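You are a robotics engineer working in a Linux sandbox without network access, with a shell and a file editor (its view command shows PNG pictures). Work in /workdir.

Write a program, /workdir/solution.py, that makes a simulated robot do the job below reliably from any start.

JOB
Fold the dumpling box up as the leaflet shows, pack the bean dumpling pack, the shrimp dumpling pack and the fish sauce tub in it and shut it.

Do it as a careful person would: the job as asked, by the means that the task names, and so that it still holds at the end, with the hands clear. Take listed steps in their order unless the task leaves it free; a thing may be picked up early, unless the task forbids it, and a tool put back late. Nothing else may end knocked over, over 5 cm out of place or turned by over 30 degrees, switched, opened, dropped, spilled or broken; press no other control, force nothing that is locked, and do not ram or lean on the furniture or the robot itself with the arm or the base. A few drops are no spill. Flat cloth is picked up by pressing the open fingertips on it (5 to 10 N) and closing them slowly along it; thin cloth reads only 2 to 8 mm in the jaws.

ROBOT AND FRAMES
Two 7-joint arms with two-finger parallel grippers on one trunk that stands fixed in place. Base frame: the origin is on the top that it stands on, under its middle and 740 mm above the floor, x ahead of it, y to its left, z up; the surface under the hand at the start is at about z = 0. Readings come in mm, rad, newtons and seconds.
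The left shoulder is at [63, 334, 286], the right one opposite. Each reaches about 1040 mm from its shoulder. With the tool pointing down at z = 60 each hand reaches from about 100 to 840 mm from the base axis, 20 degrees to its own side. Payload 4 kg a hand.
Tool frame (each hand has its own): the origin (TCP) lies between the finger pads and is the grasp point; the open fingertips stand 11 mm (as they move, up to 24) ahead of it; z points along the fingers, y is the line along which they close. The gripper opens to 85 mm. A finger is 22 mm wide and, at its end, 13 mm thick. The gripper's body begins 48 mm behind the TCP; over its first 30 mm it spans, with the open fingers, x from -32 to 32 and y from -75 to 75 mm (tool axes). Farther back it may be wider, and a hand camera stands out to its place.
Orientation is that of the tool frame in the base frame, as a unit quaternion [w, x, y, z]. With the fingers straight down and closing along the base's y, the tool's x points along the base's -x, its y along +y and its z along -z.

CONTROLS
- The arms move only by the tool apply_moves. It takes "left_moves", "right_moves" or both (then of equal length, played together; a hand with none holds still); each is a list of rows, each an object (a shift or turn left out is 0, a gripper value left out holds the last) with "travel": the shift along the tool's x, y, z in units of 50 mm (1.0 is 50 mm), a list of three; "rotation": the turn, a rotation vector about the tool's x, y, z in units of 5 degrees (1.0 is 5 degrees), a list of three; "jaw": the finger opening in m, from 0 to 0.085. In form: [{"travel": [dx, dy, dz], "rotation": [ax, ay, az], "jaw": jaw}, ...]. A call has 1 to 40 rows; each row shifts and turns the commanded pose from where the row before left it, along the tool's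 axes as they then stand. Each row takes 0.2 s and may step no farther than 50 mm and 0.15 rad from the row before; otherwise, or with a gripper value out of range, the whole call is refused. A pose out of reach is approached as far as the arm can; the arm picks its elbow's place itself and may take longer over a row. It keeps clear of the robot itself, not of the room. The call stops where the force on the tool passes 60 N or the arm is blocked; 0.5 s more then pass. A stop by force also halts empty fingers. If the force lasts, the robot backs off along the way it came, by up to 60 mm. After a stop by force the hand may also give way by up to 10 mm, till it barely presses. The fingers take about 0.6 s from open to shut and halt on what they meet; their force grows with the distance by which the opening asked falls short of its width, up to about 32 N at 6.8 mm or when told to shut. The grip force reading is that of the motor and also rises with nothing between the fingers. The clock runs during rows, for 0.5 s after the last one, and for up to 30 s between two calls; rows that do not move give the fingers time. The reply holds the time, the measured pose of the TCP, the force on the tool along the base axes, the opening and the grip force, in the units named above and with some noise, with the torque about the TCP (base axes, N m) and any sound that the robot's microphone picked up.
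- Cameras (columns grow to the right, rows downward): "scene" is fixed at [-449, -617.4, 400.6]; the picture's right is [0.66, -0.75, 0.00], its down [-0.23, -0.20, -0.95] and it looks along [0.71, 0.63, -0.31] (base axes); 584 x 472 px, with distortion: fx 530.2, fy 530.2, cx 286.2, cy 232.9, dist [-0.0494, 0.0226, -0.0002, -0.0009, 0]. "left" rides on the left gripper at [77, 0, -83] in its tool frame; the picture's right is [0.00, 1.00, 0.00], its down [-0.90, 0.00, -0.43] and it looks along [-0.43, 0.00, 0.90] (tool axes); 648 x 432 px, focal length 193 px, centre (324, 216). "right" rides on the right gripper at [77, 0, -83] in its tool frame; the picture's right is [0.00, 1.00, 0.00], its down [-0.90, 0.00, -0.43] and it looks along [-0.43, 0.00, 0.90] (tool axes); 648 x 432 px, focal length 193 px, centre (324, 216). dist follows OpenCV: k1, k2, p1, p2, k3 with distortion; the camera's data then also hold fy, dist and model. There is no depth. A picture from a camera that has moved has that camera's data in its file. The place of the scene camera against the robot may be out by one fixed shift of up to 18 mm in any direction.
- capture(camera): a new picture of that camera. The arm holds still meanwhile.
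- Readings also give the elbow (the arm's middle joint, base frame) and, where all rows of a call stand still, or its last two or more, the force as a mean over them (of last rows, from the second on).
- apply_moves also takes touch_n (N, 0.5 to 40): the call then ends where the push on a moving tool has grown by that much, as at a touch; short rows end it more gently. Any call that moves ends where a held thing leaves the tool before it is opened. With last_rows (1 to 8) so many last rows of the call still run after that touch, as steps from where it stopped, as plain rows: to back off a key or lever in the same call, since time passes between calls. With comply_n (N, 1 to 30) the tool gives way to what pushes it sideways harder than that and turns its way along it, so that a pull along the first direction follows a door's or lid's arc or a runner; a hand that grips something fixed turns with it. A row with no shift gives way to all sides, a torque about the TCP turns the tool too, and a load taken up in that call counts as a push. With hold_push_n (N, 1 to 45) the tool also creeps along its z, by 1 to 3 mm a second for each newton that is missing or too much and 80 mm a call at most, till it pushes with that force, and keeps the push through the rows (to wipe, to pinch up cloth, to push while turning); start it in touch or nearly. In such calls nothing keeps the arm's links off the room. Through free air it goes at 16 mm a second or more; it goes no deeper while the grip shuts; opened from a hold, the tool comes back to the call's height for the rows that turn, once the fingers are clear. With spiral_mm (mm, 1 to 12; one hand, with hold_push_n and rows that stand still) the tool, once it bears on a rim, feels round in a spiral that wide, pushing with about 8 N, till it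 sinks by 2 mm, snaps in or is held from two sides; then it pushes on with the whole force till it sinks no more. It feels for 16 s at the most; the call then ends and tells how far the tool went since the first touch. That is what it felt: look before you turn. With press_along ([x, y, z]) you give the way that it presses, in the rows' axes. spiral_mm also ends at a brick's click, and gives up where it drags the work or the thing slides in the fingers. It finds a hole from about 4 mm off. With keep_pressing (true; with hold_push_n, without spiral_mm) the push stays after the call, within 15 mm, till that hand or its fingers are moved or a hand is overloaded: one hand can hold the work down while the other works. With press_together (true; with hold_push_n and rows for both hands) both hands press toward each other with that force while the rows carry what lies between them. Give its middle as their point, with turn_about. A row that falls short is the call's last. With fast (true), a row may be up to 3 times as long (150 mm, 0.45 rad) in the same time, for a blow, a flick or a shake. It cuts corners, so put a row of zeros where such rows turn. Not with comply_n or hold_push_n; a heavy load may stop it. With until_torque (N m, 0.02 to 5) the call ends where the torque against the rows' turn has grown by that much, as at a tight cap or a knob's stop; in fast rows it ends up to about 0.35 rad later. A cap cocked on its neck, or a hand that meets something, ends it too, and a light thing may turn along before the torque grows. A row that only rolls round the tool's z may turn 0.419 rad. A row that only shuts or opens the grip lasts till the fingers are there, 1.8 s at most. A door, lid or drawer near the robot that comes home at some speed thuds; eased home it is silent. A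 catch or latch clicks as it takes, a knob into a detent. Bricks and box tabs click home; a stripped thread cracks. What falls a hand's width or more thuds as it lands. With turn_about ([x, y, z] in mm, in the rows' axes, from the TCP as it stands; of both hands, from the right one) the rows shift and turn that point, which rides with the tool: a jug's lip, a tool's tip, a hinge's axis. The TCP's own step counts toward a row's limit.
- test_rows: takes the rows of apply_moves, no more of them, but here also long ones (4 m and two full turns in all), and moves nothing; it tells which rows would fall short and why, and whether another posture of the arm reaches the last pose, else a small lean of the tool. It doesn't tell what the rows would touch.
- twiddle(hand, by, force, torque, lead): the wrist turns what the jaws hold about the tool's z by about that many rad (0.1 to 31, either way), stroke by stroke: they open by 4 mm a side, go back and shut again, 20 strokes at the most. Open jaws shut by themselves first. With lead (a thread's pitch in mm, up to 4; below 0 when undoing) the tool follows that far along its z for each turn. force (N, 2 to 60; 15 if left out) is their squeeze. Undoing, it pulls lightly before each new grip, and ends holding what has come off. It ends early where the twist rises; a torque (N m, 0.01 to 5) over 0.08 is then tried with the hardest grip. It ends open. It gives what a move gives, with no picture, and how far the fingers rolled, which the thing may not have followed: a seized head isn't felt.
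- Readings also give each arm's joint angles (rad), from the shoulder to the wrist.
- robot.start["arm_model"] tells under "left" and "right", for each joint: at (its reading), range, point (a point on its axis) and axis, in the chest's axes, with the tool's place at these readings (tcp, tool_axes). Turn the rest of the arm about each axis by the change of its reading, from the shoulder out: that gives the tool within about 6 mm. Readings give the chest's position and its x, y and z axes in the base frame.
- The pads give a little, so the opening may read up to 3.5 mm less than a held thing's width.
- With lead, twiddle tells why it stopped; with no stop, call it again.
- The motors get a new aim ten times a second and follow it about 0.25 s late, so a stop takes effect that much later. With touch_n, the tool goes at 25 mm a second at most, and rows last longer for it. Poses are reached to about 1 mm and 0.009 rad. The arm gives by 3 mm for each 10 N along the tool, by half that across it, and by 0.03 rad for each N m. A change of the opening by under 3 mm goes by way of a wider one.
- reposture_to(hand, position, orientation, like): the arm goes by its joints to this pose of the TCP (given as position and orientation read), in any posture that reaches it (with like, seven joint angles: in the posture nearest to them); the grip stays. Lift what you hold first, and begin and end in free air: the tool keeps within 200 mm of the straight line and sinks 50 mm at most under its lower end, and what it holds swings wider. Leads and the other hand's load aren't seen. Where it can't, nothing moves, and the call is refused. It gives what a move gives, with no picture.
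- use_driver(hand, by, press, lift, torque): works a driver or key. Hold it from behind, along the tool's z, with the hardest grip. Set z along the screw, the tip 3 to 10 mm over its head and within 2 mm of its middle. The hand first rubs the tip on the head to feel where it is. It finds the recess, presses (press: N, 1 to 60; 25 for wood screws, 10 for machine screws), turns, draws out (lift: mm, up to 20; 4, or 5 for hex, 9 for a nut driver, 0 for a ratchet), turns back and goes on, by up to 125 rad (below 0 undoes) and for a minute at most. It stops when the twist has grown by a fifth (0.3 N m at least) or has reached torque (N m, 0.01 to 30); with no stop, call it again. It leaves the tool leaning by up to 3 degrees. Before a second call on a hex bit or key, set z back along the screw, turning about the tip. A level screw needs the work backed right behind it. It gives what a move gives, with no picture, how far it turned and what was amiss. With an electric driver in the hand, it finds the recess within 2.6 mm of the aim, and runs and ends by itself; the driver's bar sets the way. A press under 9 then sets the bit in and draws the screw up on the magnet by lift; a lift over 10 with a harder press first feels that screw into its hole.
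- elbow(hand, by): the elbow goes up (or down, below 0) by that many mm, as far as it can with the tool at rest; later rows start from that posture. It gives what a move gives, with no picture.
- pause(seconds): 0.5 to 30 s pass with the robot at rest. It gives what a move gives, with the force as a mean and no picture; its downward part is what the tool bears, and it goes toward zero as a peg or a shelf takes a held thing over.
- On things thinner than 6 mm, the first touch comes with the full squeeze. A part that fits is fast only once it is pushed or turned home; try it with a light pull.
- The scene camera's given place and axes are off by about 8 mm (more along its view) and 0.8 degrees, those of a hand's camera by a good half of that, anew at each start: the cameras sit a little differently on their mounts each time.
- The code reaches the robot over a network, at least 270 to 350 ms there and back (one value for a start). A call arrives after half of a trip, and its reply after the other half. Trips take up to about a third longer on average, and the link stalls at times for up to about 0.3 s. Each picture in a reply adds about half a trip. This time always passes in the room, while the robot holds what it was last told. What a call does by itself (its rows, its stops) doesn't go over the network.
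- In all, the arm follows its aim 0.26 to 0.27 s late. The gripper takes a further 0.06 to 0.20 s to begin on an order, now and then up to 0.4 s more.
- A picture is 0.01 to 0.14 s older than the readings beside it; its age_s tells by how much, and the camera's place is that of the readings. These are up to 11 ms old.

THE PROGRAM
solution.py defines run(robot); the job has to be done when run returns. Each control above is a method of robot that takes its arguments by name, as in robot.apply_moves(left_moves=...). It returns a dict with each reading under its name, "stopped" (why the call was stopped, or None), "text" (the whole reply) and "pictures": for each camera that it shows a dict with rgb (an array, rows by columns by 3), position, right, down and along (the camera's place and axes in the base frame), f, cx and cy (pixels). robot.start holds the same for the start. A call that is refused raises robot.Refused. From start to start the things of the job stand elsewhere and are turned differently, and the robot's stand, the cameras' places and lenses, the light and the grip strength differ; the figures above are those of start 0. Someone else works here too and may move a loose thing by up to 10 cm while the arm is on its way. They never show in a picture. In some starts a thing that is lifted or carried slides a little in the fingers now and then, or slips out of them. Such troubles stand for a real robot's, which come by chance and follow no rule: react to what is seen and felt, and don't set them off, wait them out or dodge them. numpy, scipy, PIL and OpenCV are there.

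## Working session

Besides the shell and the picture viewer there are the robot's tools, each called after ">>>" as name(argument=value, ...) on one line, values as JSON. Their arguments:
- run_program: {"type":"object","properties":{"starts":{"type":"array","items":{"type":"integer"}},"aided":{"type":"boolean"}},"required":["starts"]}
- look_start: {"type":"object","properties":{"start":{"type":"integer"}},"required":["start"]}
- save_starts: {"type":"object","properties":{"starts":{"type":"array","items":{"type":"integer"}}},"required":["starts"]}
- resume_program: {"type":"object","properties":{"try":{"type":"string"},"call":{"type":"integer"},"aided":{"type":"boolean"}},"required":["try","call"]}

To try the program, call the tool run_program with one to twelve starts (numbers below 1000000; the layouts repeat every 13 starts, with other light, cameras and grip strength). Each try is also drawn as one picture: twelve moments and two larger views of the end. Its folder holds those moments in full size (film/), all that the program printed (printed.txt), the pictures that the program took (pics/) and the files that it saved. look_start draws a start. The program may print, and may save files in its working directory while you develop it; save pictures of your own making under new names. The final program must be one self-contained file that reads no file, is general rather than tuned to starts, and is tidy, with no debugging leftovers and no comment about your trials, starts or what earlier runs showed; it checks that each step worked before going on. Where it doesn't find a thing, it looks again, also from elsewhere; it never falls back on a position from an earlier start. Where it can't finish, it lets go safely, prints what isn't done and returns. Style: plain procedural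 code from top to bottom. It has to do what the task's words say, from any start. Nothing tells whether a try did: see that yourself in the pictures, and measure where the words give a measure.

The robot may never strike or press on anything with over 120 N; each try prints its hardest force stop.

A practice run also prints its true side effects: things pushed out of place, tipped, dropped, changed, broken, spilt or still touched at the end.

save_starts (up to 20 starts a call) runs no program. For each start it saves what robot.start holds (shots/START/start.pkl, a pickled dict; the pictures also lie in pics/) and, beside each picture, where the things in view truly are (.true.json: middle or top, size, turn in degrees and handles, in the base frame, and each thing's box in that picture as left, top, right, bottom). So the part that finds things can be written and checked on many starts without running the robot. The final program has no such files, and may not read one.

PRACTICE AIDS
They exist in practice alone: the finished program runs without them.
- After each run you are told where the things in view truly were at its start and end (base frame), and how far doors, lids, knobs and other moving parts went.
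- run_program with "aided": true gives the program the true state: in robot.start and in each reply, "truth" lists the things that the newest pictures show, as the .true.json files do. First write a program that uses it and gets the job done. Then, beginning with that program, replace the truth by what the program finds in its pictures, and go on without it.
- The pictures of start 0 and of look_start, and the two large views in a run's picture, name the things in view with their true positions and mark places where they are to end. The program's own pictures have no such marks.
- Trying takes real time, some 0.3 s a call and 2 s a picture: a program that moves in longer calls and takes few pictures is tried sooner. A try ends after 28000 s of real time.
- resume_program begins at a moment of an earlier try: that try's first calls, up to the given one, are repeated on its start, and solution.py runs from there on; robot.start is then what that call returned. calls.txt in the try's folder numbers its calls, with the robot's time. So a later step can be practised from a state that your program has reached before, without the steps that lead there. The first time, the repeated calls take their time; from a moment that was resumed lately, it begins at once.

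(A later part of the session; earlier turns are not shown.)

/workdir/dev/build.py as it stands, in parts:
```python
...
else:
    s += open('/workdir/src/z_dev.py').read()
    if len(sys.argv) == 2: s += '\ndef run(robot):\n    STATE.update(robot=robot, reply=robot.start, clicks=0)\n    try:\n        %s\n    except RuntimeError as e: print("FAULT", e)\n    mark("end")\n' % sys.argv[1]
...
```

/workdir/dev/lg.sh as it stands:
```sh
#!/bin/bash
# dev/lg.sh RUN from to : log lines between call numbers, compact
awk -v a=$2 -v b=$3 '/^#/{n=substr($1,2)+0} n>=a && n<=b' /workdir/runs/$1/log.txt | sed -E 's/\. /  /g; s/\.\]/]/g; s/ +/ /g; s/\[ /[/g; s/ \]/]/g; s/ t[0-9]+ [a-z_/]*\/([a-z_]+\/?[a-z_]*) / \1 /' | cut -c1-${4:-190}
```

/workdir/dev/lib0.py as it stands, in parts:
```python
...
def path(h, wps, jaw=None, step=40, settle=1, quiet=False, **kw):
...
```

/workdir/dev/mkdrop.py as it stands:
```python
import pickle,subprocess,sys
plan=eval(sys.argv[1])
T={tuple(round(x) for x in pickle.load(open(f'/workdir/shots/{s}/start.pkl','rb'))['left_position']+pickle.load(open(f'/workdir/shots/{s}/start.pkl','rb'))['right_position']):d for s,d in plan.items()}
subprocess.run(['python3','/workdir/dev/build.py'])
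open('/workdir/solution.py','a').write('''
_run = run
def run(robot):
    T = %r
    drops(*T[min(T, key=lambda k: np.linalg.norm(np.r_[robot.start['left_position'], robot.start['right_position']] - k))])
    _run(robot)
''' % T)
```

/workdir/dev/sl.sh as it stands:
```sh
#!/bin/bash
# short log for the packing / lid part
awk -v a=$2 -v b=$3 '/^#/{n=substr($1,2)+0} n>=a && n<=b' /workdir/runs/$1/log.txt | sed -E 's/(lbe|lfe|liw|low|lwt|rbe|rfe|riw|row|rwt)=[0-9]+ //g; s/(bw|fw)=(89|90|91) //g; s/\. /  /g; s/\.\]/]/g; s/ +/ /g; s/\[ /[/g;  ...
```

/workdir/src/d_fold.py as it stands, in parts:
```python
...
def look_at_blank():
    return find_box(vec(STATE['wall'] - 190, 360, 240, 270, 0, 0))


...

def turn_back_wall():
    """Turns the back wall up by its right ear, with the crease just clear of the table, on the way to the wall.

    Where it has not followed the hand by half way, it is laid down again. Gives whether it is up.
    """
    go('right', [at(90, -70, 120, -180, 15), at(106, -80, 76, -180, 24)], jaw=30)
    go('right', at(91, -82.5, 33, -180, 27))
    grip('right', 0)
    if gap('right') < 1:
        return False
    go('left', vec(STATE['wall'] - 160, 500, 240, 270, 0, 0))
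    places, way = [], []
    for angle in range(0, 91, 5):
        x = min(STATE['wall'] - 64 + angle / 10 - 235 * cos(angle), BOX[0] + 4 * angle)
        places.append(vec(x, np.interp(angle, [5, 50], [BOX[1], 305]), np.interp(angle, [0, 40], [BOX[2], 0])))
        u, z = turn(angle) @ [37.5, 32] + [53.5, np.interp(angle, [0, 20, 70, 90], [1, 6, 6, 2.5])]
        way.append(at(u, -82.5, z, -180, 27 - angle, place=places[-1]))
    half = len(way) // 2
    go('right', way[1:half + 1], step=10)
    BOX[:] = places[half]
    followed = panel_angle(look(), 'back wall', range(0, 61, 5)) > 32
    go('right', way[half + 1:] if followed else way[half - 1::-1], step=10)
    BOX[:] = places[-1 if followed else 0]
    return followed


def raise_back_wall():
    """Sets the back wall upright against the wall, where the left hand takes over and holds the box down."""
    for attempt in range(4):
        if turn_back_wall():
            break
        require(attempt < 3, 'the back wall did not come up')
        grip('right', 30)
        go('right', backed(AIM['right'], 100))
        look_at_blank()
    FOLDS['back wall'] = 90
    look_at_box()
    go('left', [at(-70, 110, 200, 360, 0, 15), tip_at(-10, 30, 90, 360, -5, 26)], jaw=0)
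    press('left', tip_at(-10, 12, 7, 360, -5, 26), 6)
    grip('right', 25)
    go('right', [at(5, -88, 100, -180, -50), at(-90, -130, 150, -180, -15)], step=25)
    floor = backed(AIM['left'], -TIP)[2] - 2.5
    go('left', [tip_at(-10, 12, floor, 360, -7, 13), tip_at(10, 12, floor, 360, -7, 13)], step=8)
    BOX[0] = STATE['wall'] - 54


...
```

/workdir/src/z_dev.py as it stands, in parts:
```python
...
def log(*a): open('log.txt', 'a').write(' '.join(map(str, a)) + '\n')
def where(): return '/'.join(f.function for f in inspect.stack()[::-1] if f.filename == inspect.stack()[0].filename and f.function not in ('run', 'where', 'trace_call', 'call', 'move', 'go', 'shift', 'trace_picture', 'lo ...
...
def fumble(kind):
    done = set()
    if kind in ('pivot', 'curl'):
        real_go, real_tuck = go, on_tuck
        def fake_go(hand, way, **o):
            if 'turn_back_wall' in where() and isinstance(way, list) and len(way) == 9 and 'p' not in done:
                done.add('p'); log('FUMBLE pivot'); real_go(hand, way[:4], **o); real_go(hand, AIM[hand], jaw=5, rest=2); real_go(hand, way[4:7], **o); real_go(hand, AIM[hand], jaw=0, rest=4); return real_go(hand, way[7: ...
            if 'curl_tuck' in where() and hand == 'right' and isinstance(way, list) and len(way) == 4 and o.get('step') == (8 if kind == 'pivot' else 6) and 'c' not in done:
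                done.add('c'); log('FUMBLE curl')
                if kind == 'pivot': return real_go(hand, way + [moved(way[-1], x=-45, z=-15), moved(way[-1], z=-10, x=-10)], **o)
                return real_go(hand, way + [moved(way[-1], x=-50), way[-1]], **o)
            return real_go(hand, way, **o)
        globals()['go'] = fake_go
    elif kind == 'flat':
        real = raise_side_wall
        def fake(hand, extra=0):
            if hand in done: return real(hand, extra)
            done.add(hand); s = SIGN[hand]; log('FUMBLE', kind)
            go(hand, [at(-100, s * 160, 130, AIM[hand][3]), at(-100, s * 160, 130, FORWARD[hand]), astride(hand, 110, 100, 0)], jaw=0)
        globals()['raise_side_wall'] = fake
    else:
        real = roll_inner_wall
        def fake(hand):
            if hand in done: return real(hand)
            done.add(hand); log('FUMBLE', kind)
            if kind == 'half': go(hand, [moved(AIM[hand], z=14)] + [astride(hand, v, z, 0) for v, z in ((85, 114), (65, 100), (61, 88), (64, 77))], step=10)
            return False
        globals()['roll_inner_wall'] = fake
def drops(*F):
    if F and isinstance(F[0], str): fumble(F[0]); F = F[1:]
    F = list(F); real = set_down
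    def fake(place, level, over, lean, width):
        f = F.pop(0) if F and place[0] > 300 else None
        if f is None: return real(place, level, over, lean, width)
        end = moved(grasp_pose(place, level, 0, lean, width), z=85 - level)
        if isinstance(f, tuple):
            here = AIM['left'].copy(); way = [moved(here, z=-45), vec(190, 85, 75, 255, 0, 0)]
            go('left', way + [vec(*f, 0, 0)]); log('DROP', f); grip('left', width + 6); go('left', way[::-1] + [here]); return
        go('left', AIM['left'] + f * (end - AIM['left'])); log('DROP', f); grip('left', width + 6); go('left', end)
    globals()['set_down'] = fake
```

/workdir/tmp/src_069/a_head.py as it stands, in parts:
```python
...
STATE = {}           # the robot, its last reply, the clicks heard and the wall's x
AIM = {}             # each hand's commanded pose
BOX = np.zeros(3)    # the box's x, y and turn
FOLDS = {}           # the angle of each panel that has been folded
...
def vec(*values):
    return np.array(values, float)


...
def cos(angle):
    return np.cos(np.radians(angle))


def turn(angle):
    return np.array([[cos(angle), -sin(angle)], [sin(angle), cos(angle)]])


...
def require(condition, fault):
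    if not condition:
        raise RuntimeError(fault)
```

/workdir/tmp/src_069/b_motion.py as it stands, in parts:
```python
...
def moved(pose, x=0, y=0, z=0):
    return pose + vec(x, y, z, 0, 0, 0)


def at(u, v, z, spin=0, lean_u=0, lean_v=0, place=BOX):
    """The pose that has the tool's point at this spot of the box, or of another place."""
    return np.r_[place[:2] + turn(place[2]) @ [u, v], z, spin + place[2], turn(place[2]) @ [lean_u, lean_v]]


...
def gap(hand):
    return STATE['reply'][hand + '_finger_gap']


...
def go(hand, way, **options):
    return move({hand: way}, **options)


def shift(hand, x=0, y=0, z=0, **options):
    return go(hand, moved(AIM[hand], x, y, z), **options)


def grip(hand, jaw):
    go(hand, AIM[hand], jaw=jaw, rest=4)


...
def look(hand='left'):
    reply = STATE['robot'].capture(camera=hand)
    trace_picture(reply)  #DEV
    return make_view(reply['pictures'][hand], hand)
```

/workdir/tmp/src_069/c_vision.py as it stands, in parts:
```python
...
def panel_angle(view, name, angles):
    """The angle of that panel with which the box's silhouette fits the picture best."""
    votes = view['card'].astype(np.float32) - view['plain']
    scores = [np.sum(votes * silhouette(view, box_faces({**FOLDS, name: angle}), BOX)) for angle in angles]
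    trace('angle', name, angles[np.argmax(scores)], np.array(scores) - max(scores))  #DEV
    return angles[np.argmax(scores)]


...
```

```bash
cd /workdir && cp -r src tmp/src_071 && python3 - <<'E'
s=open('src/d_fold.py').read()
a=s.index('def turn_back_wall'); b=s.index("    FOLDS['back wall'] = 90\n")
s=s[:a]+'''def on_back_wall(angle, along=37.5, above=32, v=-82.5, lean=27):
    """A pose of the right hand that turns with the back wall; without more, the one that pinches the right ear."""
    u, z = turn(angle) @ [along, above] + [53.5, 1]
    return at(u, v, z, -180, lean - angle)


def see_back_wall():
    FOLDS['back wall'] = panel_angle(look(), 'back wall', range(0, 91, 5))
    return FOLDS['back wall']


def turn_back_wall():
    """Turns the back wall up by its right ear, with the crease just clear of the table, on the way to the wall.

    Gives False as soon as a picture shows that it has not followed the hand.
    """
    first, start = FOLDS.get('back wall', 0), BOX.copy()
    go('right', [on_back_wall(first, 36.5, 119, -70, 15), on_back_wall(first, 52.5, 75, -80, 24)], jaw=30)
    go('right', on_back_wall(first))
    grip('right', 0)
    if gap('right') < 1:
        return False
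    go('left', vec(STATE['wall'] - 160, 500, 240, 270, 0, 0))
    way = []
    for angle in range(first + 5, 91, 5):
        turned = angle - first
        BOX[:] = (min(STATE['wall'] - 64 + angle / 10 - 235 * cos(angle), start[0] + 4 * turned),
                  np.interp(turned, [5, 50], [start[1], 305]), np.interp(turned, [0, 40], [start[2], 0]))
        way.append(moved(on_back_wall(angle), z=min(turned / 4, np.interp(angle, [70, 90], [5, 1.5]))))
        if angle in (30, 45, 60, 90):
            go('right', way, step=10)
            way = []
            if see_back_wall() < angle - 15:
                return False
    return True


def raise_back_wall():
    """Sets the back wall upright against the wall, where the left hand takes over and holds the box down."""
    for attempt in range(4):
        if turn_back_wall():
            break
        require(attempt < 3, 'the back wall did not come up')
        grip('right', 30)
        shift('right', x=-20, z=90)
        for _ in range(2):
            see_back_wall()
            look_at_blank()
'''+s[b:]
open('src/d_fold.py','w').write(s)
s=open('src/z_dev.py').read()
a=s.index("    if kind in ('pivot', 'curl'):"); b=s.index("    elif kind == 'flat':")
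s=s[:a]+'''    if kind.startswith(('pivot', 'curl')):
        real_go = go; n = [0]
        def fake_go(hand, way, **o):
            if kind[0] == 'p' and 'turn_back_wall' in where() and o.get('step') == 10:
                n[0] += 1
                if n[0] == int(kind[-1]):
                    log('FUMBLE pivot'); real_go(hand, way[:1], **o); real_go(hand, AIM[hand], jaw=4, rest=2); real_go(hand, AIM[hand], jaw=0, rest=4); return real_go(hand, way[1:], **o)
            if 'curl_tuck' in where() and hand == 'right' and isinstance(way, list) and len(way) == 4 and o.get('step') == (8 if kind[-1] in '13' else 6) and 'c' not in done:
                done.add('c'); log('FUMBLE curl')
                if kind[-1] in '13': return real_go(hand, way + [moved(way[-1], x=-45, z=-15), moved(way[-1], z=-10, x=-10)], **o)
                return real_go(hand, way + [moved(way[-1], x=-50), way[-1]], **o)
            return real_go(hand, way, **o)
        globals()['go'] = fake_go
'''+s[b:]
s=s.replace("real_go(hand, way[:1], **o); real_go(hand, AIM[hand], jaw=4","real_go(hand, way[:len(way) // 2], **o); real_go(hand, AIM[hand], jaw=4").replace("return real_go(hand, way[1:], **o)","return real_go(hand, way[len(way) // 2:], **o)")
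open('src/z_dev.py','w').write(s)
E
cat dev/build.py; python3 - <<'E'
import pickle,glob
# list saved starts
import os
print(sorted(int(os.path.basename(p)) for p in glob.glob('/workdir/shots/*'))[-110:])
E
```

```text
"""build.py [final] | [RUN_DIR MARK body]"""
import sys, glob, re, ast
parts = sorted(glob.glob('/workdir/src/[a-y]_*.py'))
s = ''.join(open(p).read() for p in parts)
if sys.argv[1:] == ['final']:
    s = ''.join(l for l in s.splitlines(True) if not l.rstrip().endswith('#DEV'))
else:
    s += open('/workdir/src/z_dev.py').read()
    if len(sys.argv) == 2: s += '\ndef run(robot):\n    STATE.update(robot=robot, reply=robot.start, clicks=0)\n    try:\n        %s\n    except RuntimeError as e: print("FAULT", e)\n    mark("end")\n' % sys.argv[1]
    if len(sys.argv) > 2:
        d = sorted(glob.glob('/workdir/runs/' + sys.argv[1] + '*'))[0]; n = int(sys.argv[2])
        s += '\ndef run(robot):\n    restore(robot, %r); DEV["n"] = %d\n    try:\n        %s\n    except RuntimeError as e: print("FAULT", e)\n    mark("end")\n' % (open('%s/state_%03d.pkl' % (d, n), 'rb').read(), n, sys.argv[3])
        print(d.split('/')[-1], [l for l in open(d + '/calls.txt') if l.split()[0] == str(n)])
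ast.parse(s); open('/workdir/solution.py', 'w').write(s)
[2, 3, 4, 5, 6, 7, 8, 9, 10, 11, 12, 1000, 1001, 1002, 1003, 1004, 1005, 1006, 1007, 1008, 1009, 1010, 1011, 1012, 1013, 1014, 1015, 1016, 1017, 1018, 1019, 1020, 1021, 1022, 1023, 1024, 1025, 1026, 1027, 1028, 1029, 1030, 1031, 1032, 1033, 1034, 1035, 1036, 1037, 1038, 1039, 1040, 1041, 1042, 1043, 1044, 1045, 1046, 1047, 1048, 1049, 1050, 1051, 1052, 1053, 1054, 1055, 1056, 1057, 1058, 1059, 1060, 1061, 1062, 1063, 1064, 1065, 1066, 1067, 1068, 1069, 1070, 1071, 1072, 1074, 1075, 1076, 1077, 1078, 1079, 1080, 1081, 1082, 1083, 1084, 1085, 1086, 1087, 1088, 1089, 1090, 1091, 1092, 1093, 1094, 1095, 1096, 1097, 1098, 1099]
```

```bash
cd /workdir && sed -i "s/    if F and isinstance(F\[0\], str): fumble(F\[0\]); F = F\[1:\]/    while F and isinstance(F[0], str): fumble(F[0]); F = F[1:]/" src/z_dev.py && python3 dev/mkdrop.py "{1041:['pivot1','curl1'],1044:['pivot2','curl2'],1047:['pivot3'],1033:['pivot4'],1021:['curl1'],1027:['curl2']}" && grep -h -o "('fish', \[[^]]*\], [-0-9.]*, \([4-9][0-9]\|1[0-4][0-9]\))" -H runs/*/log.txt | sort | uniq -c
```

```text
     37 runs/066_start1040/log.txt:('fish', [195.0, 0.0, 20.0], -80.0, 79)
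     44 runs/071_start1043/log.txt:('fish', [236.0, -236.0, 20.0], -26.0, 79)
```

>>> run_program(starts=[1041,1044,1047,1033,1021,1027], aided=true)

```text
start 1041: the program ran to its end; ended at 1156 s after 379 calls; force stops 0; side effects: none; picture: runs/072_start1041/film.png
truly, at the start (base frame, mm): dumpling box middle [123.0, 165.0, 1.0], turned -99.0 degrees; bean dumpling pack middle [178.0, -255.0, 9.0], turned 60.0 degrees; dumpling box inside top [127.0, 164.0, 2.0], turned -99.0 degrees; shrimp dumpling pack middle [78.0, -226.0, 9.0], turned 120.0 degrees; fish sauce tub middle [164.0, -104.0, 9.0], turned -105.0 degrees; leaflet middle [355.0, -289.0, 133.0], turned -95.0 degrees; dumpling box tuck flap middle [377.0, 126.0, 1.0], turned to -0.0 degrees (shut 90.0, open 0.0); dumpling box lid middle [295.0, 138.0, 1.0], turned to -0.0 degrees (shut 90.0, open 0.0); dumpling box right lid wing middle [280.0, 36.0, 1.0], turned to 0.0 degrees (shut 90.0, open 0.0); dumpling box left lid wing middle [311.0, 240.0, 1.0], turned to 0.0 degrees (shut 90.0, open 0.0); dumpling box back wall middle [209.0, 151.0, 1.0], turned to -0.0 degrees (shut 90.0, open 0.0); dumpling box right back ear middle [191.0, 46.0, 1.0], turned to 0.0 degrees (shut 90.0, open 0.0); dumpling box left back ear middle [224.0, 258.0, 1.0], turned to 0.0 degrees (shut 90.0, open 0.0); dumpling box right outer wall middle [105.0, 46.0, 1.0], turned to -0.0 degrees (shut 90.0, open 0.0); dumpling box right wall top middle [99.0, 10.0, 1.0], turned to 0.0 degrees (shut 90.0, open 0.0); dumpling box left outer wall middle [141.0, 283.0, 1.0], turned to -0.0 degrees (shut 90.0, open 0.0)
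truly, at the end (base frame, mm): dumpling box middle [441.0, 351.0, 1.0], turned -88.0 degrees; dumpling box left wall top middle [439.0, 435.0, 69.0], turned to 91.2 degrees (shut 90.0, open 0.0); dumpling box lid middle [444.0, 351.0, 68.0], turned to 92.5 degrees (shut 90.0, open 0.0); dumpling box left lid wing middle [442.0, 423.0, 43.0], turned to 102.2 degrees (shut 90.0, open 0.0); dumpling box tuck flap middle [391.0, 349.0, 37.0], turned to 87.0 degrees (shut 90.0, open 0.0); dumpling box front wall middle [388.0, 349.0, 35.0], turned to 90.6 degrees (shut 90.0, open 0.0); dumpling box left inner wall middle [439.0, 432.0, 36.0], turned to 88.2 degrees (shut 90.0, open 0.0); dumpling box left outer wall middle [439.0, 437.0, 35.0], turned to 89.6 degrees (shut 90.0, open 0.0); dumpling box right wall top middle [443.0, 267.0, 69.0], turned to 89.0 degrees (shut 90.0, open 0.0); dumpling box back wall middle [496.0, 352.0, 35.0], turned to 88.3 degrees (shut 90.0, open 0.0); dumpling box right lid wing middle [446.0, 278.0, 43.0], turned to 100.9 degrees (shut 90.0, open 0.0); dumpling box right inner wall middle [443.0, 270.0, 36.0], turned to 90.4 degrees (shut 90.0, open 0.0); dumpling box right outer wall middle [443.0, 265.0, 35.0], turned to 89.6 degrees (shut 90.0, open 0.0)
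truly, parts that move: dumpling box tuck flap turns from 90 (shut) to 0 (open) degrees: -0 at the start, -0 to 113.1 on the way, 87 at the end; dumpling box lid turns from 90 (shut) to 0 (open) degrees: -0 at the start, -2.2 to 92.5 on the way, 92.5 at the end; dumpling box right lid wing turns from 90 (shut) to 0 (open) degrees: 0 at the start, 0 to 172 on the way, 100.9 at the end; dumpling box left lid wing turns from 90 (shut) to 0 (open) degrees: 0 at the start, 0 to 172 on the way, 102.2 at the end; dumpling box back wall turns from 90 (shut) to 0 (open) degrees: -0 at the start, -0.1 to 90.1 on the way, 88.3 at the end; dumpling box right back ear turns from 90 (shut) to 0 (open) degrees: 0 at the start, 0 to 172 on the way, 89.5 at the end; dumpling box left back ear turns from 90 (shut) to 0 (open) degrees: 0 at the start, 0 to 172 on the way, 89.5 at the end; dumpling box right outer wall turns from 90 (shut) to 0 (open) degrees: -0 at the start, -1.1 to 90.4 on the way, 89.6 at the end
The box is folded, packed and shut.

start 1044: the program ran to its end; ended at 1073 s after 355 calls; force stops 0; side effects: none; picture: runs/072_start1044/film.png
truly, at the start (base frame, mm): dumpling box middle [51.0, 159.0, 1.0], turned -54.0 degrees; bean dumpling pack middle [43.0, -212.0, 9.0], turned 77.0 degrees; dumpling box inside top [54.0, 162.0, 2.0], turned -54.0 degrees; shrimp dumpling pack middle [182.0, -133.0, 9.0], turned -177.0 degrees; fish sauce tub middle [148.0, -301.0, 9.0], turned 4.0 degrees; leaflet middle [362.0, -221.0, 133.0], turned -85.0 degrees; dumpling box right lid wing middle [253.0, 178.0, 1.0], turned to 0.0 degrees (shut 90.0, open 0.0); dumpling box right back ear middle [183.0, 123.0, 1.0], turned to 0.0 degrees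 (shut 90.0, open 0.0); dumpling box right inner wall middle [163.0, 4.0, 1.0], turned to 0.0 degrees (shut 90.0, open 0.0); dumpling box right wall top middle [142.0, 33.0, 1.0], turned to 0.0 degrees (shut 90.0, open 0.0); dumpling box right outer wall middle [121.0, 62.0, 1.0], turned to -0.0 degrees (shut 90.0, open 0.0); dumpling box lid middle [192.0, 261.0, 1.0], turned to -0.0 degrees (shut 90.0, open 0.0)
truly, at the end (base frame, mm): dumpling box left wall top middle [439.0, 429.0, 69.0], turned to 91.2 degrees (shut 90.0, open 0.0); dumpling box lid middle [443.0, 346.0, 69.0], turned to 90.1 degrees (shut 90.0, open 0.0); dumpling box left lid wing middle [440.0, 418.0, 44.0], turned to 101.9 degrees (shut 90.0, open 0.0); dumpling box tuck flap middle [391.0, 344.0, 38.0], turned to 89.5 degrees (shut 90.0, open 0.0); dumpling box front wall middle [389.0, 344.0, 35.0], turned to 89.8 degrees (shut 90.0, open 0.0); dumpling box left inner wall middle [439.0, 427.0, 36.0], turned to 88.2 degrees (shut 90.0, open 0.0); dumpling box left outer wall middle [439.0, 432.0, 35.0], turned to 89.6 degrees (shut 90.0, open 0.0); dumpling box right wall top middle [445.0, 262.0, 69.0], turned to 88.4 degrees (shut 90.0, open 0.0); dumpling box back wall middle [496.0, 348.0, 35.0], turned to 89.9 degrees (shut 90.0, open 0.0); dumpling box right lid wing middle [446.0, 272.0, 44.0], turned to 98.1 degrees (shut 90.0, open 0.0); dumpling box right inner wall middle [445.0, 265.0, 36.0], turned to 91.0 degrees (shut 90.0, open 0.0); dumpling box right outer wall middle [445.0, 260.0, 35.0], turned to 89.6 degrees (shut 90.0, open 0.0); leaflet middle [362.0, -221.0, 133.0], turned -85.0 degrees
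truly, parts that move: dumpling box right lid wing turns from 90 (shut) to 0 (open) degrees: 0 at the start, 0 to 172 on the way, 98.1 at the end; dumpling box right back ear turns from 90 (shut) to 0 (open) degrees: 0 at the start, 0 to 172 on the way, 89.5 at the end; dumpling box right inner wall turns from 90 (shut) to 0 (open) degrees: 0 at the start, 0 to 103.4 on the way, 91 at the end; dumpling box right wall top turns from 90 (shut) to 0 (open) degrees: 0 at the start, 0 to 103.2 on the way, 88.4 at the end; dumpling box right outer wall turns from 90 (shut) to 0 (open) degrees: -0 at the start, -0 to 90.4 on the way, 89.6 at the end; dumpling box lid turns from 90 (shut) to 0 (open) degrees: -0 at the start, -1.2 to 90.1 on the way, 90.1 at the end; dumpling box back wall turns from 90 (shut) to 0 (open) degrees: -0 at the start, -0.1 to 90.1 on the way, 89.9 at the end; dumpling box right front ear turns from 90 (shut) to 0 (open) degrees: -0 at the start, -0 to 172.1 on the way, 89.7 at the end
The box is folded, packed and shut.

start 1047: the program ran to its end; ended at 322 s after 122 calls; force stops 0; side effects: order box front is still touched; picture: runs/072_start1047/film.png
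truly, at the start (base frame, mm): dumpling box middle [93.0, 166.0, 1.0], turned -87.0 degrees; bean dumpling pack middle [34.0, -218.0, 9.0], turned 121.0 degrees; dumpling box inside top [97.0, 166.0, 2.0], turned -87.0 degrees; shrimp dumpling pack middle [172.0, -230.0, 9.0], turned -20.0 degrees; fish sauce tub middle [198.0, -25.0, 9.0], turned -121.0 degrees; leaflet middle [355.0, -297.0, 133.0], turned -93.0 degrees; dumpling box tuck flap middle [350.0, 180.0, 1.0], turned to -0.0 degrees (shut 90.0, open 0.0); dumpling box lid middle [267.0, 175.0, 1.0], turned to -0.0 degrees (shut 90.0, open 0.0); dumpling box left lid wing middle [262.0, 278.0, 1.0], turned to 0.0 degrees (shut 90.0, open 0.0); dumpling box right lid wing middle [273.0, 72.0, 1.0], turned to 0.0 degrees (shut 90.0, open 0.0); dumpling box back wall middle [181.0, 171.0, 1.0], turned to -0.0 degrees (shut 90.0, open 0.0); dumpling box left back ear middle [173.0, 277.0, 1.0], turned to 0.0 degrees (shut 90.0, open 0.0); dumpling box right back ear middle [185.0, 64.0, 1.0], turned to 0.0 degrees (shut 90.0, open 0.0)
truly, at the end (base frame, mm): dumpling box middle [200.0, 295.0, 11.0], turned -85.0 degrees; bean dumpling pack middle [34.0, -218.0, 9.0], turned 121.0 degrees; dumpling box inside top [204.0, 296.0, 11.0], turned -85.0 degrees; shrimp dumpling pack middle [172.0, -230.0, 9.0], turned -20.0 degrees; fish sauce tub middle [198.0, -25.0, 9.0], turned -121.0 degrees; dumpling box right lid wing middle [382.0, 208.0, 11.0], turned to -1.4 degrees (shut 90.0, open 0.0); dumpling box lid middle [372.0, 311.0, 11.0], turned to -1.1 degrees (shut 90.0, open 0.0); dumpling box tuck flap middle [455.0, 318.0, 17.0], turned to 0.0 degrees (shut 90.0, open 0.0); dumpling box right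 back ear middle [290.0, 220.0, 28.0], turned to 90.0 degrees (shut 90.0, open 0.0); dumpling box back wall middle [287.0, 303.0, 4.0], turned to 16.0 degrees (shut 90.0, open 0.0); dumpling box left lid wing middle [364.0, 413.0, 12.0], turned to 0.5 degrees (shut 90.0, open 0.0); dumpling box right outer wall middle [211.0, 176.0, 11.0], turned to 0.2 degrees (shut 90.0, open 0.0); dumpling box left back ear middle [275.0, 384.0, 28.0], turned to 93.8 degrees (shut 90.0, open 0.0); dumpling box right inner wall middle [217.0, 104.0, 11.0], turned to 0.0 degrees (shut 90.0, open 0.0); dumpling box right front ear middle [126.0, 181.0, 27.0], turned to 0.1 degrees (shut 90.0, open 0.0); dumpling box left outer wall middle [190.0, 415.0, 11.0], turned to 0.2 degrees (shut 90.0, open 0.0)
truly, parts that move: dumpling box tuck flap turns from 90 (shut) to 0 (open) degrees: -0 at the start, -0 to 5.5 on the way, 0 at the end; dumpling box lid turns from 90 (shut) to 0 (open) degrees: -0 at the start, -1.1 to 7.4 on the way, -1.1 at the end; dumpling box left lid wing turns from 90 (shut) to 0 (open) degrees: 0 at the start, 0 to 0.7 on the way, 0.5 at the end; dumpling box right lid wing turns from 90 (shut) to 0 (open) degrees: 0 at the start, -1.4 to 0.6 on the way, -1.4 at the end; dumpling box back wall turns from 90 (shut) to 0 (open) degrees: -0 at the start, -0.2 to 46.6 on the way, 16 at the end; dumpling box left back ear turns from 90 (shut) to 0 (open) degrees: 0 at the start, 0 to 172 on the way, 93.8 at the end; dumpling box right back ear turns from 90 (shut) to 0 (open) degrees: 0 at the start, 0 to 172 on the way, 90 at the end; dumpling box right inner wall turns from 90 (shut) to 0 (open) degrees: 0 at the start, 0 to 0 on the way, 0 at the end
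Stopped: the box was lost from sight. Not done: raise the back and front walls; lock the side walls; pack the three items; shut the lid

start 1033: the program ran to its end; ended at 695 s after 245 calls; force stops 0; side effects: none; picture: runs/072_start1033/film.png
truly, at the start (base frame, mm): dumpling box middle [188.0, 171.0, 1.0], turned -80.0 degrees; bean dumpling pack middle [177.0, -291.0, 9.0], turned 169.0 degrees; dumpling box inside top [192.0, 172.0, 2.0], turned -80.0 degrees; shrimp dumpling pack middle [179.0, -102.0, 9.0], turned 48.0 degrees; fish sauce tub middle [183.0, -201.0, 9.0], turned 3.0 degrees; leaflet middle [380.0, -281.0, 133.0], turned -92.0 degrees; dumpling box right lid wing middle [377.0, 99.0, 1.0], turned to 0.0 degrees (shut 90.0, open 0.0); dumpling box right back ear middle [290.0, 80.0, 1.0], turned to 0.0 degrees (shut 90.0, open 0.0); dumpling box lid middle [359.0, 201.0, 1.0], turned to -0.0 degrees (shut 90.0, open 0.0); dumpling box back wall middle [274.0, 186.0, 1.0], turned to -0.0 degrees (shut 90.0, open 0.0); dumpling box tuck flap middle [441.0, 215.0, 1.0], turned to -0.0 degrees (shut 90.0, open 0.0); dumpling box right outer wall middle [208.0, 53.0, 1.0], turned to -0.0 degrees (shut 90.0, open 0.0); dumpling box right wall top middle [214.0, 17.0, 1.0], turned to 0.0 degrees (shut 90.0, open 0.0); dumpling box right inner wall middle [220.0, -18.0, 1.0], turned to 0.0 degrees (shut 90.0, open 0.0); dumpling box left lid wing middle [342.0, 302.0, 1.0], turned to 0.0 degrees (shut 90.0, open 0.0); dumpling box left back ear middle [254.0, 291.0, 1.0], turned to 0.0 degrees (shut 90.0, open 0.0)
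truly, at the end (base frame, mm): dumpling box middle [445.0, 345.0, 1.0], turned -90.0 degrees; bean dumpling pack middle [125.0, -280.0, 9.0], turned 169.0 degrees; dumpling box inside top [449.0, 345.0, 2.0], turned -90.0 degrees; shrimp dumpling pack middle [179.0, -102.0, 9.0], turned 48.0 degrees; fish sauce tub middle [183.0, -201.0, 9.0], turned 3.0 degrees; leaflet middle [380.0, -281.0, 133.0], turned -92.0 degrees; cross slat middle [169.0, -585.0, 15.0], turned 0.0 degrees; cross slat middle [169.0, -641.0, 15.0], turned 0.0 degrees; mould rail middle [44.0, -670.0, 18.0], turned -90.0 degrees
truly, parts that move: dumpling box right lid wing turns from 90 (shut) to 0 (open) degrees: 0 at the start, 0 to 1.7 on the way, 1.1 at the end; dumpling box right back ear turns from 90 (shut) to 0 (open) degrees: 0 at the start, 0 to 172 on the way, 89.5 at the end; dumpling box lid turns from 90 (shut) to 0 (open) degrees: -0 at the start, -0.1 to 2.8 on the way, 0.6 at the end; dumpling box back wall turns from 90 (shut) to 0 (open) degrees: -0 at the start, -0.1 to 90.1 on the way, 90 at the end; dumpling box tuck flap turns from 90 (shut) to 0 (open) degrees: -0 at the start, -0 to 0.6 on the way, 0.5 at the end; dumpling box right outer wall turns from 90 (shut) to 0 (open) degrees: -0 at the start, -0.5 to 90.4 on the way, 89.6 at the end; dumpling box right wall top turns from 90 (shut) to 0 (open) degrees: 0 at the start, 0 to 103.2 on the way, 89.5 at the end; dumpling box right inner wall turns from 90 (shut) to 0 (open) degrees: 0 at the start, -0.1 to 105 on the way, 89.9 at the end
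Stopped: an arm could not go its way. Not done: pack the three items; shut the lid

start 1021: the program ran to its end; ended at 292 s after 114 calls; force stops 0; side effects: none; picture: runs/072_start1021/film.png
truly, at the start (base frame, mm): dumpling box middle [93.0, 166.0, 1.0], turned -87.0 degrees; bean dumpling pack middle [34.0, -218.0, 9.0], turned 121.0 degrees; shrimp dumpling pack middle [172.0, -230.0, 9.0], turned -20.0 degrees; fish sauce tub middle [198.0, -25.0, 9.0], turned -121.0 degrees; leaflet middle [355.0, -291.0, 133.0], turned -93.0 degrees; dumpling box tuck flap middle [350.0, 180.0, 1.0], turned to -0.0 degrees (shut 90.0, open 0.0); dumpling box lid middle [267.0, 175.0, 1.0], turned to -0.0 degrees (shut 90.0, open 0.0); dumpling box left lid wing middle [262.0, 278.0, 1.0], turned to 0.0 degrees (shut 90.0, open 0.0); dumpling box right lid wing middle [273.0, 72.0, 1.0], turned to 0.0 degrees (shut 90.0, open 0.0); dumpling box back wall middle [181.0, 171.0, 1.0], turned to -0.0 degrees (shut 90.0, open 0.0); dumpling box left back ear middle [173.0, 277.0, 1.0], turned to 0.0 degrees (shut 90.0, open 0.0); dumpling box right back ear middle [185.0, 64.0, 1.0], turned to 0.0 degrees (shut 90.0, open 0.0)
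truly, at the end (base frame, mm): dumpling box middle [211.0, 291.0, 1.0], turned -90.0 degrees; bean dumpling pack middle [34.0, -218.0, 9.0], turned 121.0 degrees; dumpling box inside top [215.0, 291.0, 2.0], turned -90.0 degrees; shrimp dumpling pack middle [172.0, -230.0, 9.0], turned -20.0 degrees; fish sauce tub middle [198.0, -25.0, 9.0], turned -121.0 degrees; dumpling box right back ear middle [297.0, 208.0, 25.0], turned to 90.3 degrees (shut 90.0, open 0.0); dumpling box right lid wing middle [386.0, 189.0, 1.0], turned to 0.5 degrees (shut 90.0, open 0.0); dumpling box back wall middle [298.0, 292.0, 1.0], turned to -0.7 degrees (shut 90.0, open 0.0); dumpling box right outer wall middle [211.0, 171.0, 1.0], turned to 0.0 degrees (shut 90.0, open 0.0); dumpling box lid middle [385.0, 292.0, 1.0], turned to 0.4 degrees (shut 90.0, open 0.0); dumpling box right wall top middle [211.0, 135.0, 1.0], turned to -0.0 degrees (shut 90.0, open 0.0); dumpling box left back ear middle [297.0, 374.0, 25.0], turned to 93.4 degrees (shut 90.0, open 0.0); dumpling box right inner wall middle [211.0, 99.0, 1.0], turned to 0.0 degrees (shut 90.0, open 0.0); dumpling box tuck flap middle [468.0, 292.0, 1.0], turned to 0.6 degrees (shut 90.0, open 0.0); dumpling box right front ear middle [125.0, 184.0, 1.0], turned to 0.1 degrees (shut 90.0, open 0.0); dumpling box left lid wing middle [385.0, 395.0, 1.0], turned to 0.4 degrees (shut 90.0, open 0.0)
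truly, parts that move: dumpling box tuck flap turns from 90 (shut) to 0 (open) degrees: -0 at the start, -0 to 0.6 on the way, 0.6 at the end; dumpling box lid turns from 90 (shut) to 0 (open) degrees: -0 at the start, -0 to 4.2 on the way, 0.4 at the end; dumpling box left lid wing turns from 90 (shut) to 0 (open) degrees: 0 at the start, 0 to 0.6 on the way, 0.4 at the end; dumpling box right lid wing turns from 90 (shut) to 0 (open) degrees: 0 at the start, 0 to 0.6 on the way, 0.5 at the end; dumpling box back wall turns from 90 (shut) to 0 (open) degrees: -0 at the start, -1.5 to 0.1 on the way, -0.7 at the end; dumpling box left back ear turns from 90 (shut) to 0 (open) degrees: 0 at the start, 0 to 172 on the way, 93.4 at the end; dumpling box right back ear turns from 90 (shut) to 0 (open) degrees: 0 at the start, 0 to 172 on the way, 90.3 at the end; dumpling box right inner wall turns from 90 (shut) to 0 (open) degrees: 0 at the start, 0 to 0 on the way, 0 at the end
Stopped: an arm could not go its way. Not done: raise the back and front walls; lock the side walls; pack the three items; shut the lid

start 1027: the program ran to its end; ended at 988 s after 350 calls; force stops 0; side effects: none; picture: runs/072_start1027/film.png
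truly, at the start (base frame, mm): dumpling box middle [168.0, 161.0, 1.0], turned -90.0 degrees; bean dumpling pack middle [183.0, -280.0, 9.0], turned 75.0 degrees; dumpling box inside top [172.0, 161.0, 2.0], turned -90.0 degrees; shrimp dumpling pack middle [122.0, -185.0, 9.0], turned 179.0 degrees; fish sauce tub middle [15.0, -201.0, 9.0], turned -102.0 degrees; leaflet middle [398.0, -230.0, 133.0], turned -89.0 degrees; dumpling box right lid wing middle [342.0, 58.0, 1.0], turned to 0.0 degrees (shut 90.0, open 0.0); dumpling box lid middle [341.0, 161.0, 1.0], turned to -0.0 degrees (shut 90.0, open 0.0); dumpling box tuck flap middle [425.0, 162.0, 1.0], turned to -0.0 degrees (shut 90.0, open 0.0); dumpling box right back ear middle [254.0, 54.0, 1.0], turned to 0.0 degrees (shut 90.0, open 0.0); dumpling box back wall middle [255.0, 161.0, 1.0], turned to -0.0 degrees (shut 90.0, open 0.0); dumpling box left lid wing middle [342.0, 264.0, 1.0], turned to 0.0 degrees (shut 90.0, open 0.0); dumpling box right outer wall middle [168.0, 41.0, 1.0], turned to -0.0 degrees (shut 90.0, open 0.0); dumpling box right wall top middle [168.0, 4.0, 1.0], turned to 0.0 degrees (shut 90.0, open 0.0); dumpling box left back ear middle [253.0, 268.0, 1.0], turned to 0.0 degrees (shut 90.0, open 0.0); dumpling box right inner wall middle [168.0, -32.0, 1.0], turned to 0.0 degrees (shut 90.0, open 0.0)
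truly, at the end (base frame, mm): dumpling box left wall top middle [444.0, 432.0, 69.0], turned to 90.0 degrees (shut 90.0, open 0.0); dumpling box lid middle [446.0, 349.0, 69.0], turned to 90.9 degrees (shut 90.0, open 0.0); dumpling box tuck flap middle [393.0, 348.0, 38.0], turned to 88.6 degrees (shut 90.0, open 0.0); dumpling box left lid wing middle [446.0, 422.0, 44.0], turned to 100.0 degrees (shut 90.0, open 0.0); dumpling box front wall middle [390.0, 348.0, 35.0], turned to 88.7 degrees (shut 90.0, open 0.0); dumpling box left inner wall middle [444.0, 429.0, 36.0], turned to 89.4 degrees (shut 90.0, open 0.0); dumpling box left outer wall middle [444.0, 435.0, 35.0], turned to 89.6 degrees (shut 90.0, open 0.0); dumpling box right wall top middle [444.0, 265.0, 69.0], turned to 90.6 degrees (shut 90.0, open 0.0); dumpling box right lid wing middle [446.0, 274.0, 44.0], turned to 97.3 degrees (shut 90.0, open 0.0); dumpling box back wall middle [498.0, 349.0, 35.0], turned to 89.2 degrees (shut 90.0, open 0.0); dumpling box right inner wall middle [444.0, 268.0, 36.0], turned to 88.8 degrees (shut 90.0, open 0.0); dumpling box right outer wall middle [444.0, 263.0, 35.0], turned to 89.6 degrees (shut 90.0, open 0.0); leaflet middle [398.0, -230.0, 133.0], turned -89.0 degrees
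truly, parts that move: dumpling box right lid wing turns from 90 (shut) to 0 (open) degrees: 0 at the start, 0 to 172 on the way, 97.3 at the end; dumpling box lid turns from 90 (shut) to 0 (open) degrees: -0 at the start, -1.2 to 90.9 on the way, 90.9 at the end; dumpling box tuck flap turns from 90 (shut) to 0 (open) degrees: -0 at the start, -0 to 112.8 on the way, 88.6 at the end; dumpling box right back ear turns from 90 (shut) to 0 (open) degrees: 0 at the start, 0 to 172 on the way, 89.5 at the end; dumpling box back wall turns from 90 (shut) to 0 (open) degrees: -0 at the start, -0.1 to 90.1 on the way, 89.2 at the end; dumpling box left lid wing turns from 90 (shut) to 0 (open) degrees: 0 at the start, 0 to 172 on the way, 100 at the end; dumpling box right outer wall turns from 90 (shut) to 0 (open) degrees: -0 at the start, -0.5 to 90.4 on the way, 89.6 at the end; dumpling box right wall top turns from 90 (shut) to 0 (open) degrees: 0 at the start, 0 to 102.8 on the way, 90.6 at the end
The box is folded, packed and shut.
```

```bash
cd /workdir && n=$(grep "MARK.*raise_back_wall" runs/072_start1021/log.txt | cut -d' ' -f2); dev/lg.sh 072_start1021 $((n-4)) 114 250 | grep -v "^WRIST"; echo; dev/sl.sh 072_start1033 228 245 330
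```

```text
#89 fake_go lbe=94 rbe=94 B[196 273 1] y0 t0 | r [84 -33.6 105.3] e[-1 -0.3 -0] F[-0.1 -0.2 0.2] g0.0 
#90 fake_go lbe=94 rbe=94 B[196 273 1] y0 t0 | l [84.1 112.3 172.3] e[-0.1 0.6 0] F[0 0.7 -0.3] g0.2 
#91 fake_go lbe=94 rbe=94 B[196 273 1] y0 t0 | r [40.3 -149.9 149.5] e[0.3 0.1 -0.5] F[-0.3 -0.7 -0.1] g0.0 
#92 fake_go lbe=94 rbe=94 B[196 273 1] y0 t0 | l [114.5 88.3 240.5] e[0.3 1.6 0.5] F[0.1 -0.4 0.3] g85.4 
#93 PIC crease_back_ears/crease_back_ear/look_at_blank/find_box
 >> box [196.3 272.5 0.1]
 >> angle left back ear 75 [-1026 -951 -799 -549 -290 0 0]
MARK 93 raise_back_wall
#94 fake_go lbe=94 rbe=94 B[196 273 1] y0 t0 | r [106.7 -79.5 75] e[0.7 0.5 -1] F[0.2 -0.2 -0.2] g30.1 
#95 fake_go lbe=94 rbe=94 B[196 273 1] y0 t0 | r [91.2 -82.5 33.6] e[0.2 -0 0.6] F[0.4 0.4 -0.3] g30.1 
#96 fake_go lbe=94 rbe=90 B[196 273 1] y0 t0 | r [91.3 -82.4 33.8] e[0.2 0.1 0.6] F[0.1 -0 -0.1] g2.1 
#97 fake_go lbe=94 rbe=90 B[196 273 1] y0 t0 | l [144.1 228.4 238.2] e[-0.1 1.2 -1.8] F[0.2 0.3 -0.2] g85.4 
#98 fake_go bw=-2 fw=1 lbe=93 l=4 rbe=90 B[211 291 9] y0 t3 | r [62.5 -82.3 51.2] e[-7.5 0.2 -1.3] F[-8.6 -2.2 0.4] g2.1 
#99 PIC raise_back_wall/turn_back_wall/see_back_wall
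 >> angle back wall 0 [0 -308 -694 -1049 -1476 -2014 -2602 -3356 -4402 -5253 -5246 -4964 -4786 -4751 -4866 -4751 -4806 -4998 -5163]
#100 fake_go lbe=93 rbe=90 B[211 291 1] y0 t0 | r [62.2 -82.2 51.1] e[-7.8 0.3 -1.4] F[-0.2 -0.1 0] g30.0 
#101 fake_go lbe=93 rbe=90 B[211 291 1] y0 t0 | r [48.6 -83.3 143.1] e[1.7 -0.9 1.2] F[-0.2 -0.2 0.5] g30.0 
#102 PIC raise_back_wall/see_back_wall
 >> angle back wall 0 [0 -308 -704 -1068 -1502 -2044 -2646 -3409 -4462 -5301 -5301 -5014 -4838 -4801 -4918 -4800 -4936 -5095 -5240]
#103 fake_go lbe=93 rbe=90 B[211 291 1] y0 t0 | l [74.5 71.5 240.2] e[0 2.1 0.2] F[-0.2 -0.8 -0.2] g85.4 
#104 PIC raise_back_wall/look_at_blank/find_box
 >> box [211.6 291 0]
#105 PIC raise_back_wall/see_back_wall
 >> angle back wall 0 [0 -864 -1807 -2675 -3420 -4117 -4709 -5258 -5940 -6656 -7610 -8830 -10362 -11645 -11920 -12443 -11932 -12031 -13038]
#106 fake_go lbe=93 rbe=90 B[211 291 1] y0 t0 | l [98.2 69.8 240.2] e[-0.3 0.8 0.2] F[-0.1 -0 0.3] g85.4 
#107 PIC raise_back_wall/look_at_blank/find_box
 >> box [211.8 291.1 0]
#108 fake_go lbe=93 rbe=90 B[211 291 1] y0 t0 | r [106.3 -79.5 79.9] e[0.3 0.5 3.9] F[3.1 -0.7 -2.2] g30.0 ['the right forearm leant on something, up to 18 N', 'stopped in row 7 (right hand): the arm was blocked (forearm on something outside); the co
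MARK 108 fault
#109 fake_go lbe=93 rbe=90 B[211 291 1] y0 t0 | l [98 69.7 240.2] e[-0.1 0 0] F[-0 -0.1 0.2] g85.4 ['the right forearm leant on something, up to 7 N']
#110 fake_go lbe=93 rbe=90 B[211 291 1] y0 t0 | l [98.2 69.8 248.1] e[0.2 0.1 -0.1] F[-0.1 -0.4 0.2] g85.4 ['the right forearm leant on something, up to 5 N']
#111 fake_go lbe=93 rbe=90 B[211 291 1] y0 t0 | l [97.7 70.1 348.6] e[-0.3 0.1 0.4] F[-0.3 0.4 0.3] g85.4 ['the right forearm leant on something, up to 6 N']
#112 fake_go lbe=93 rbe=90 B[211 291 1] y0 t0 | r [106.7 -79.9 79.2] e[0 0 0] F[-0 0 -0.1] g70.0 ['the right forearm leant on something, up to 5 N']
#113 fake_go lbe=93 rbe=90 B[211 291 1] y0 t0 | r [104.3 -79.7 83.1] e[-5.6 0.1 -3.4] F[0.1 0.2 0.3] g70.0 ['the right forearm leant on something, up to 22 N']
#114 fake_go lbe=93 rbe=90 B[211 291 1] y0 t0 | r [99.6 -78.9 105.4] e[-32 0.5 -74.8] F[0.2 0.6 0] g70.0 ['the right forearm leant on something, up to 57 N', 'stopped in row 4 (right hand): the arm was blocked (forearm on something outside); the comm

#228 fake_go rlw=1 B[445 345 1] y0 t0 | l [-72.2 -174.6 230.4] e[1.8 0.2 0.4] F[0.1 0.3 -0.1] g85.4 
#229 fake_go rlw=1 B[445 345 1] y0 t0 | l [-23.1 -1 171] e[1.9 -0.9 1] F[0.6 0.5 -0.6] g85.4 
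#230 PIC pack_items/pack_item/lies_in_box ('bean', [125.0, -280.0, 9.0], 169.0, 0) ('shri', [179.0, -102.0, 9.0], 48.0, 0) ('fish', [183.0, -201.0, 9.0], 3.0, 0)
 >> bean dumpling pack None 0.35
#231 fake_go rlw=1 B[445 345 1] y0 t0 | l [-33.1 -0.3 169.5] e[1.9 -0.3 -0.5] F[0 0.2 0.4] g85.4 
#232 PIC pack_items/pack_item/lies_in_box ('bean', [125.0, -280.0, 9.0], 169.0, 0) ('shri', [179.0, -102.0, 9.0], 48.0, 0) ('fish', [183.0, -201.0, 9.0], 3.0, 0)
 >> bean dumpling pack None 0.35
#233 fake_go rlw=1 B[445 345 1] y0 t0 | l [-74 -175.1 229.7] e[0 -0.3 -0.3] F[0 -0.6 -0.3] g85.4 
#234 fake_go B[445 345 1] y0 t0 | l [-275.8 -436.5 237.6] e[-1.3 0 -2.4] F[-0.2 -0.1 0.1] g85.4 
#235 PIC pack_items/pack_item/find_item ('bean', [125.0, -280.0, 9.0], 169.0, 0) ('shri', [179.0, -102.0, 9.0], 48.0, 0) ('fish', [183.0, -201.0, 9.0], 3.0, 0)
 >> bean dumpling pack [125.7 -270.7 -11.3] 0.92
 >> shrimp dumpling pack [178.5 -101.5 45] 1.0
 >> tub 182.0 -200.0 0.29 1.19 0.92 0.29
 >> grasp ((-23.10), (11.39), array([126.3, -267.3, 21.3, 258.7, 2.5, 12.7]), 13, 70)
 >> grasp ((-23.10), (11.39), array([126.3, -267.3, 21.3, 258.7, 2.5, 12.7]), 13, 70)
#236 fake_go B[445 345 1] y0 t0 | l [-315.3 -592.4 115.8] e[-1.2 -0.8 -2.9] F[-0.3 -0.8 -0.1] g85.4 
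#237 PIC pack_items/pack_item/pick_up ('bean', [125.0, -280.0, 9.0], 169.0, 0) ('shri', [179.0, -102.0, 9.0], 48.0, 0) ('fish', [183.0, -201.0, 9.0], 3.0, 0)
 >> bean dumpling pack [125.6 -276.9 -11.3] 1.0
 >> shrimp dumpling pack None 0.35
 >> tub 183.65 -200.73 0.26 1.12 0.87 0.19
 >> grasp ((-29.22), (5.27), array([126.3, -273.5, 21.3, 258.7, 2.5, 12.7]), 13, 70)
#238 fake_go B[445 345 1] y0 t0 | l [-317.6 -610.6 64.3] e[-0.9 -0.7 -0.8] F[-0.2 -0.1 -0.7] g85.4 
#239 fake_go B[445 345 1] y0 t0 | l [-318 -613.4 44.9] e[0.7 6.5 23.6] F[0.6 0 0.3] g85.4 ["left hand out of reach, approached as far as the arm can: row 5 (row 5: the arm would meet the robot's body; s"]
MARK 239 fault
#240 fake_go B[445 345 1] y0 t0 | l [-318.1 -613.4 44.9] e[-0.1 0 0] F[-0.1 -0.1 -0] g85.4 
#241 fake_go B[445 345 1] y0 t0 | l [-317.1 -611.8 53] e[0.6 -0.2 0.3] F[-0.3 -0.2 -0] g85.4 
#242 fake_go B[445 345 1] y0 t0 | l [-314 -599.2 151.6] e[0.9 -0.7 0.3] F[-0.1 0.1 0.1] g85.4 
#243 fake_go B[445 345 1] y0 t0 | r [-120 -887.2 332.6] e[0 0 -0.1] F[0.1 -0.1 -0.1] g80.2 
#244 fake_go B[445 345 1] y0 t0 | r [-117.6 -886.7 340] e[2.4 0.5 -0.7] F[0.1 -0 0.2] g80.2 
#245 fake_go B[445 345 1] y0 t0 | r [-117.4 -886.1 439.7] e[1.9 0.8 -0.7] F[-0.1 0.1 0.1] g80.2 
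```

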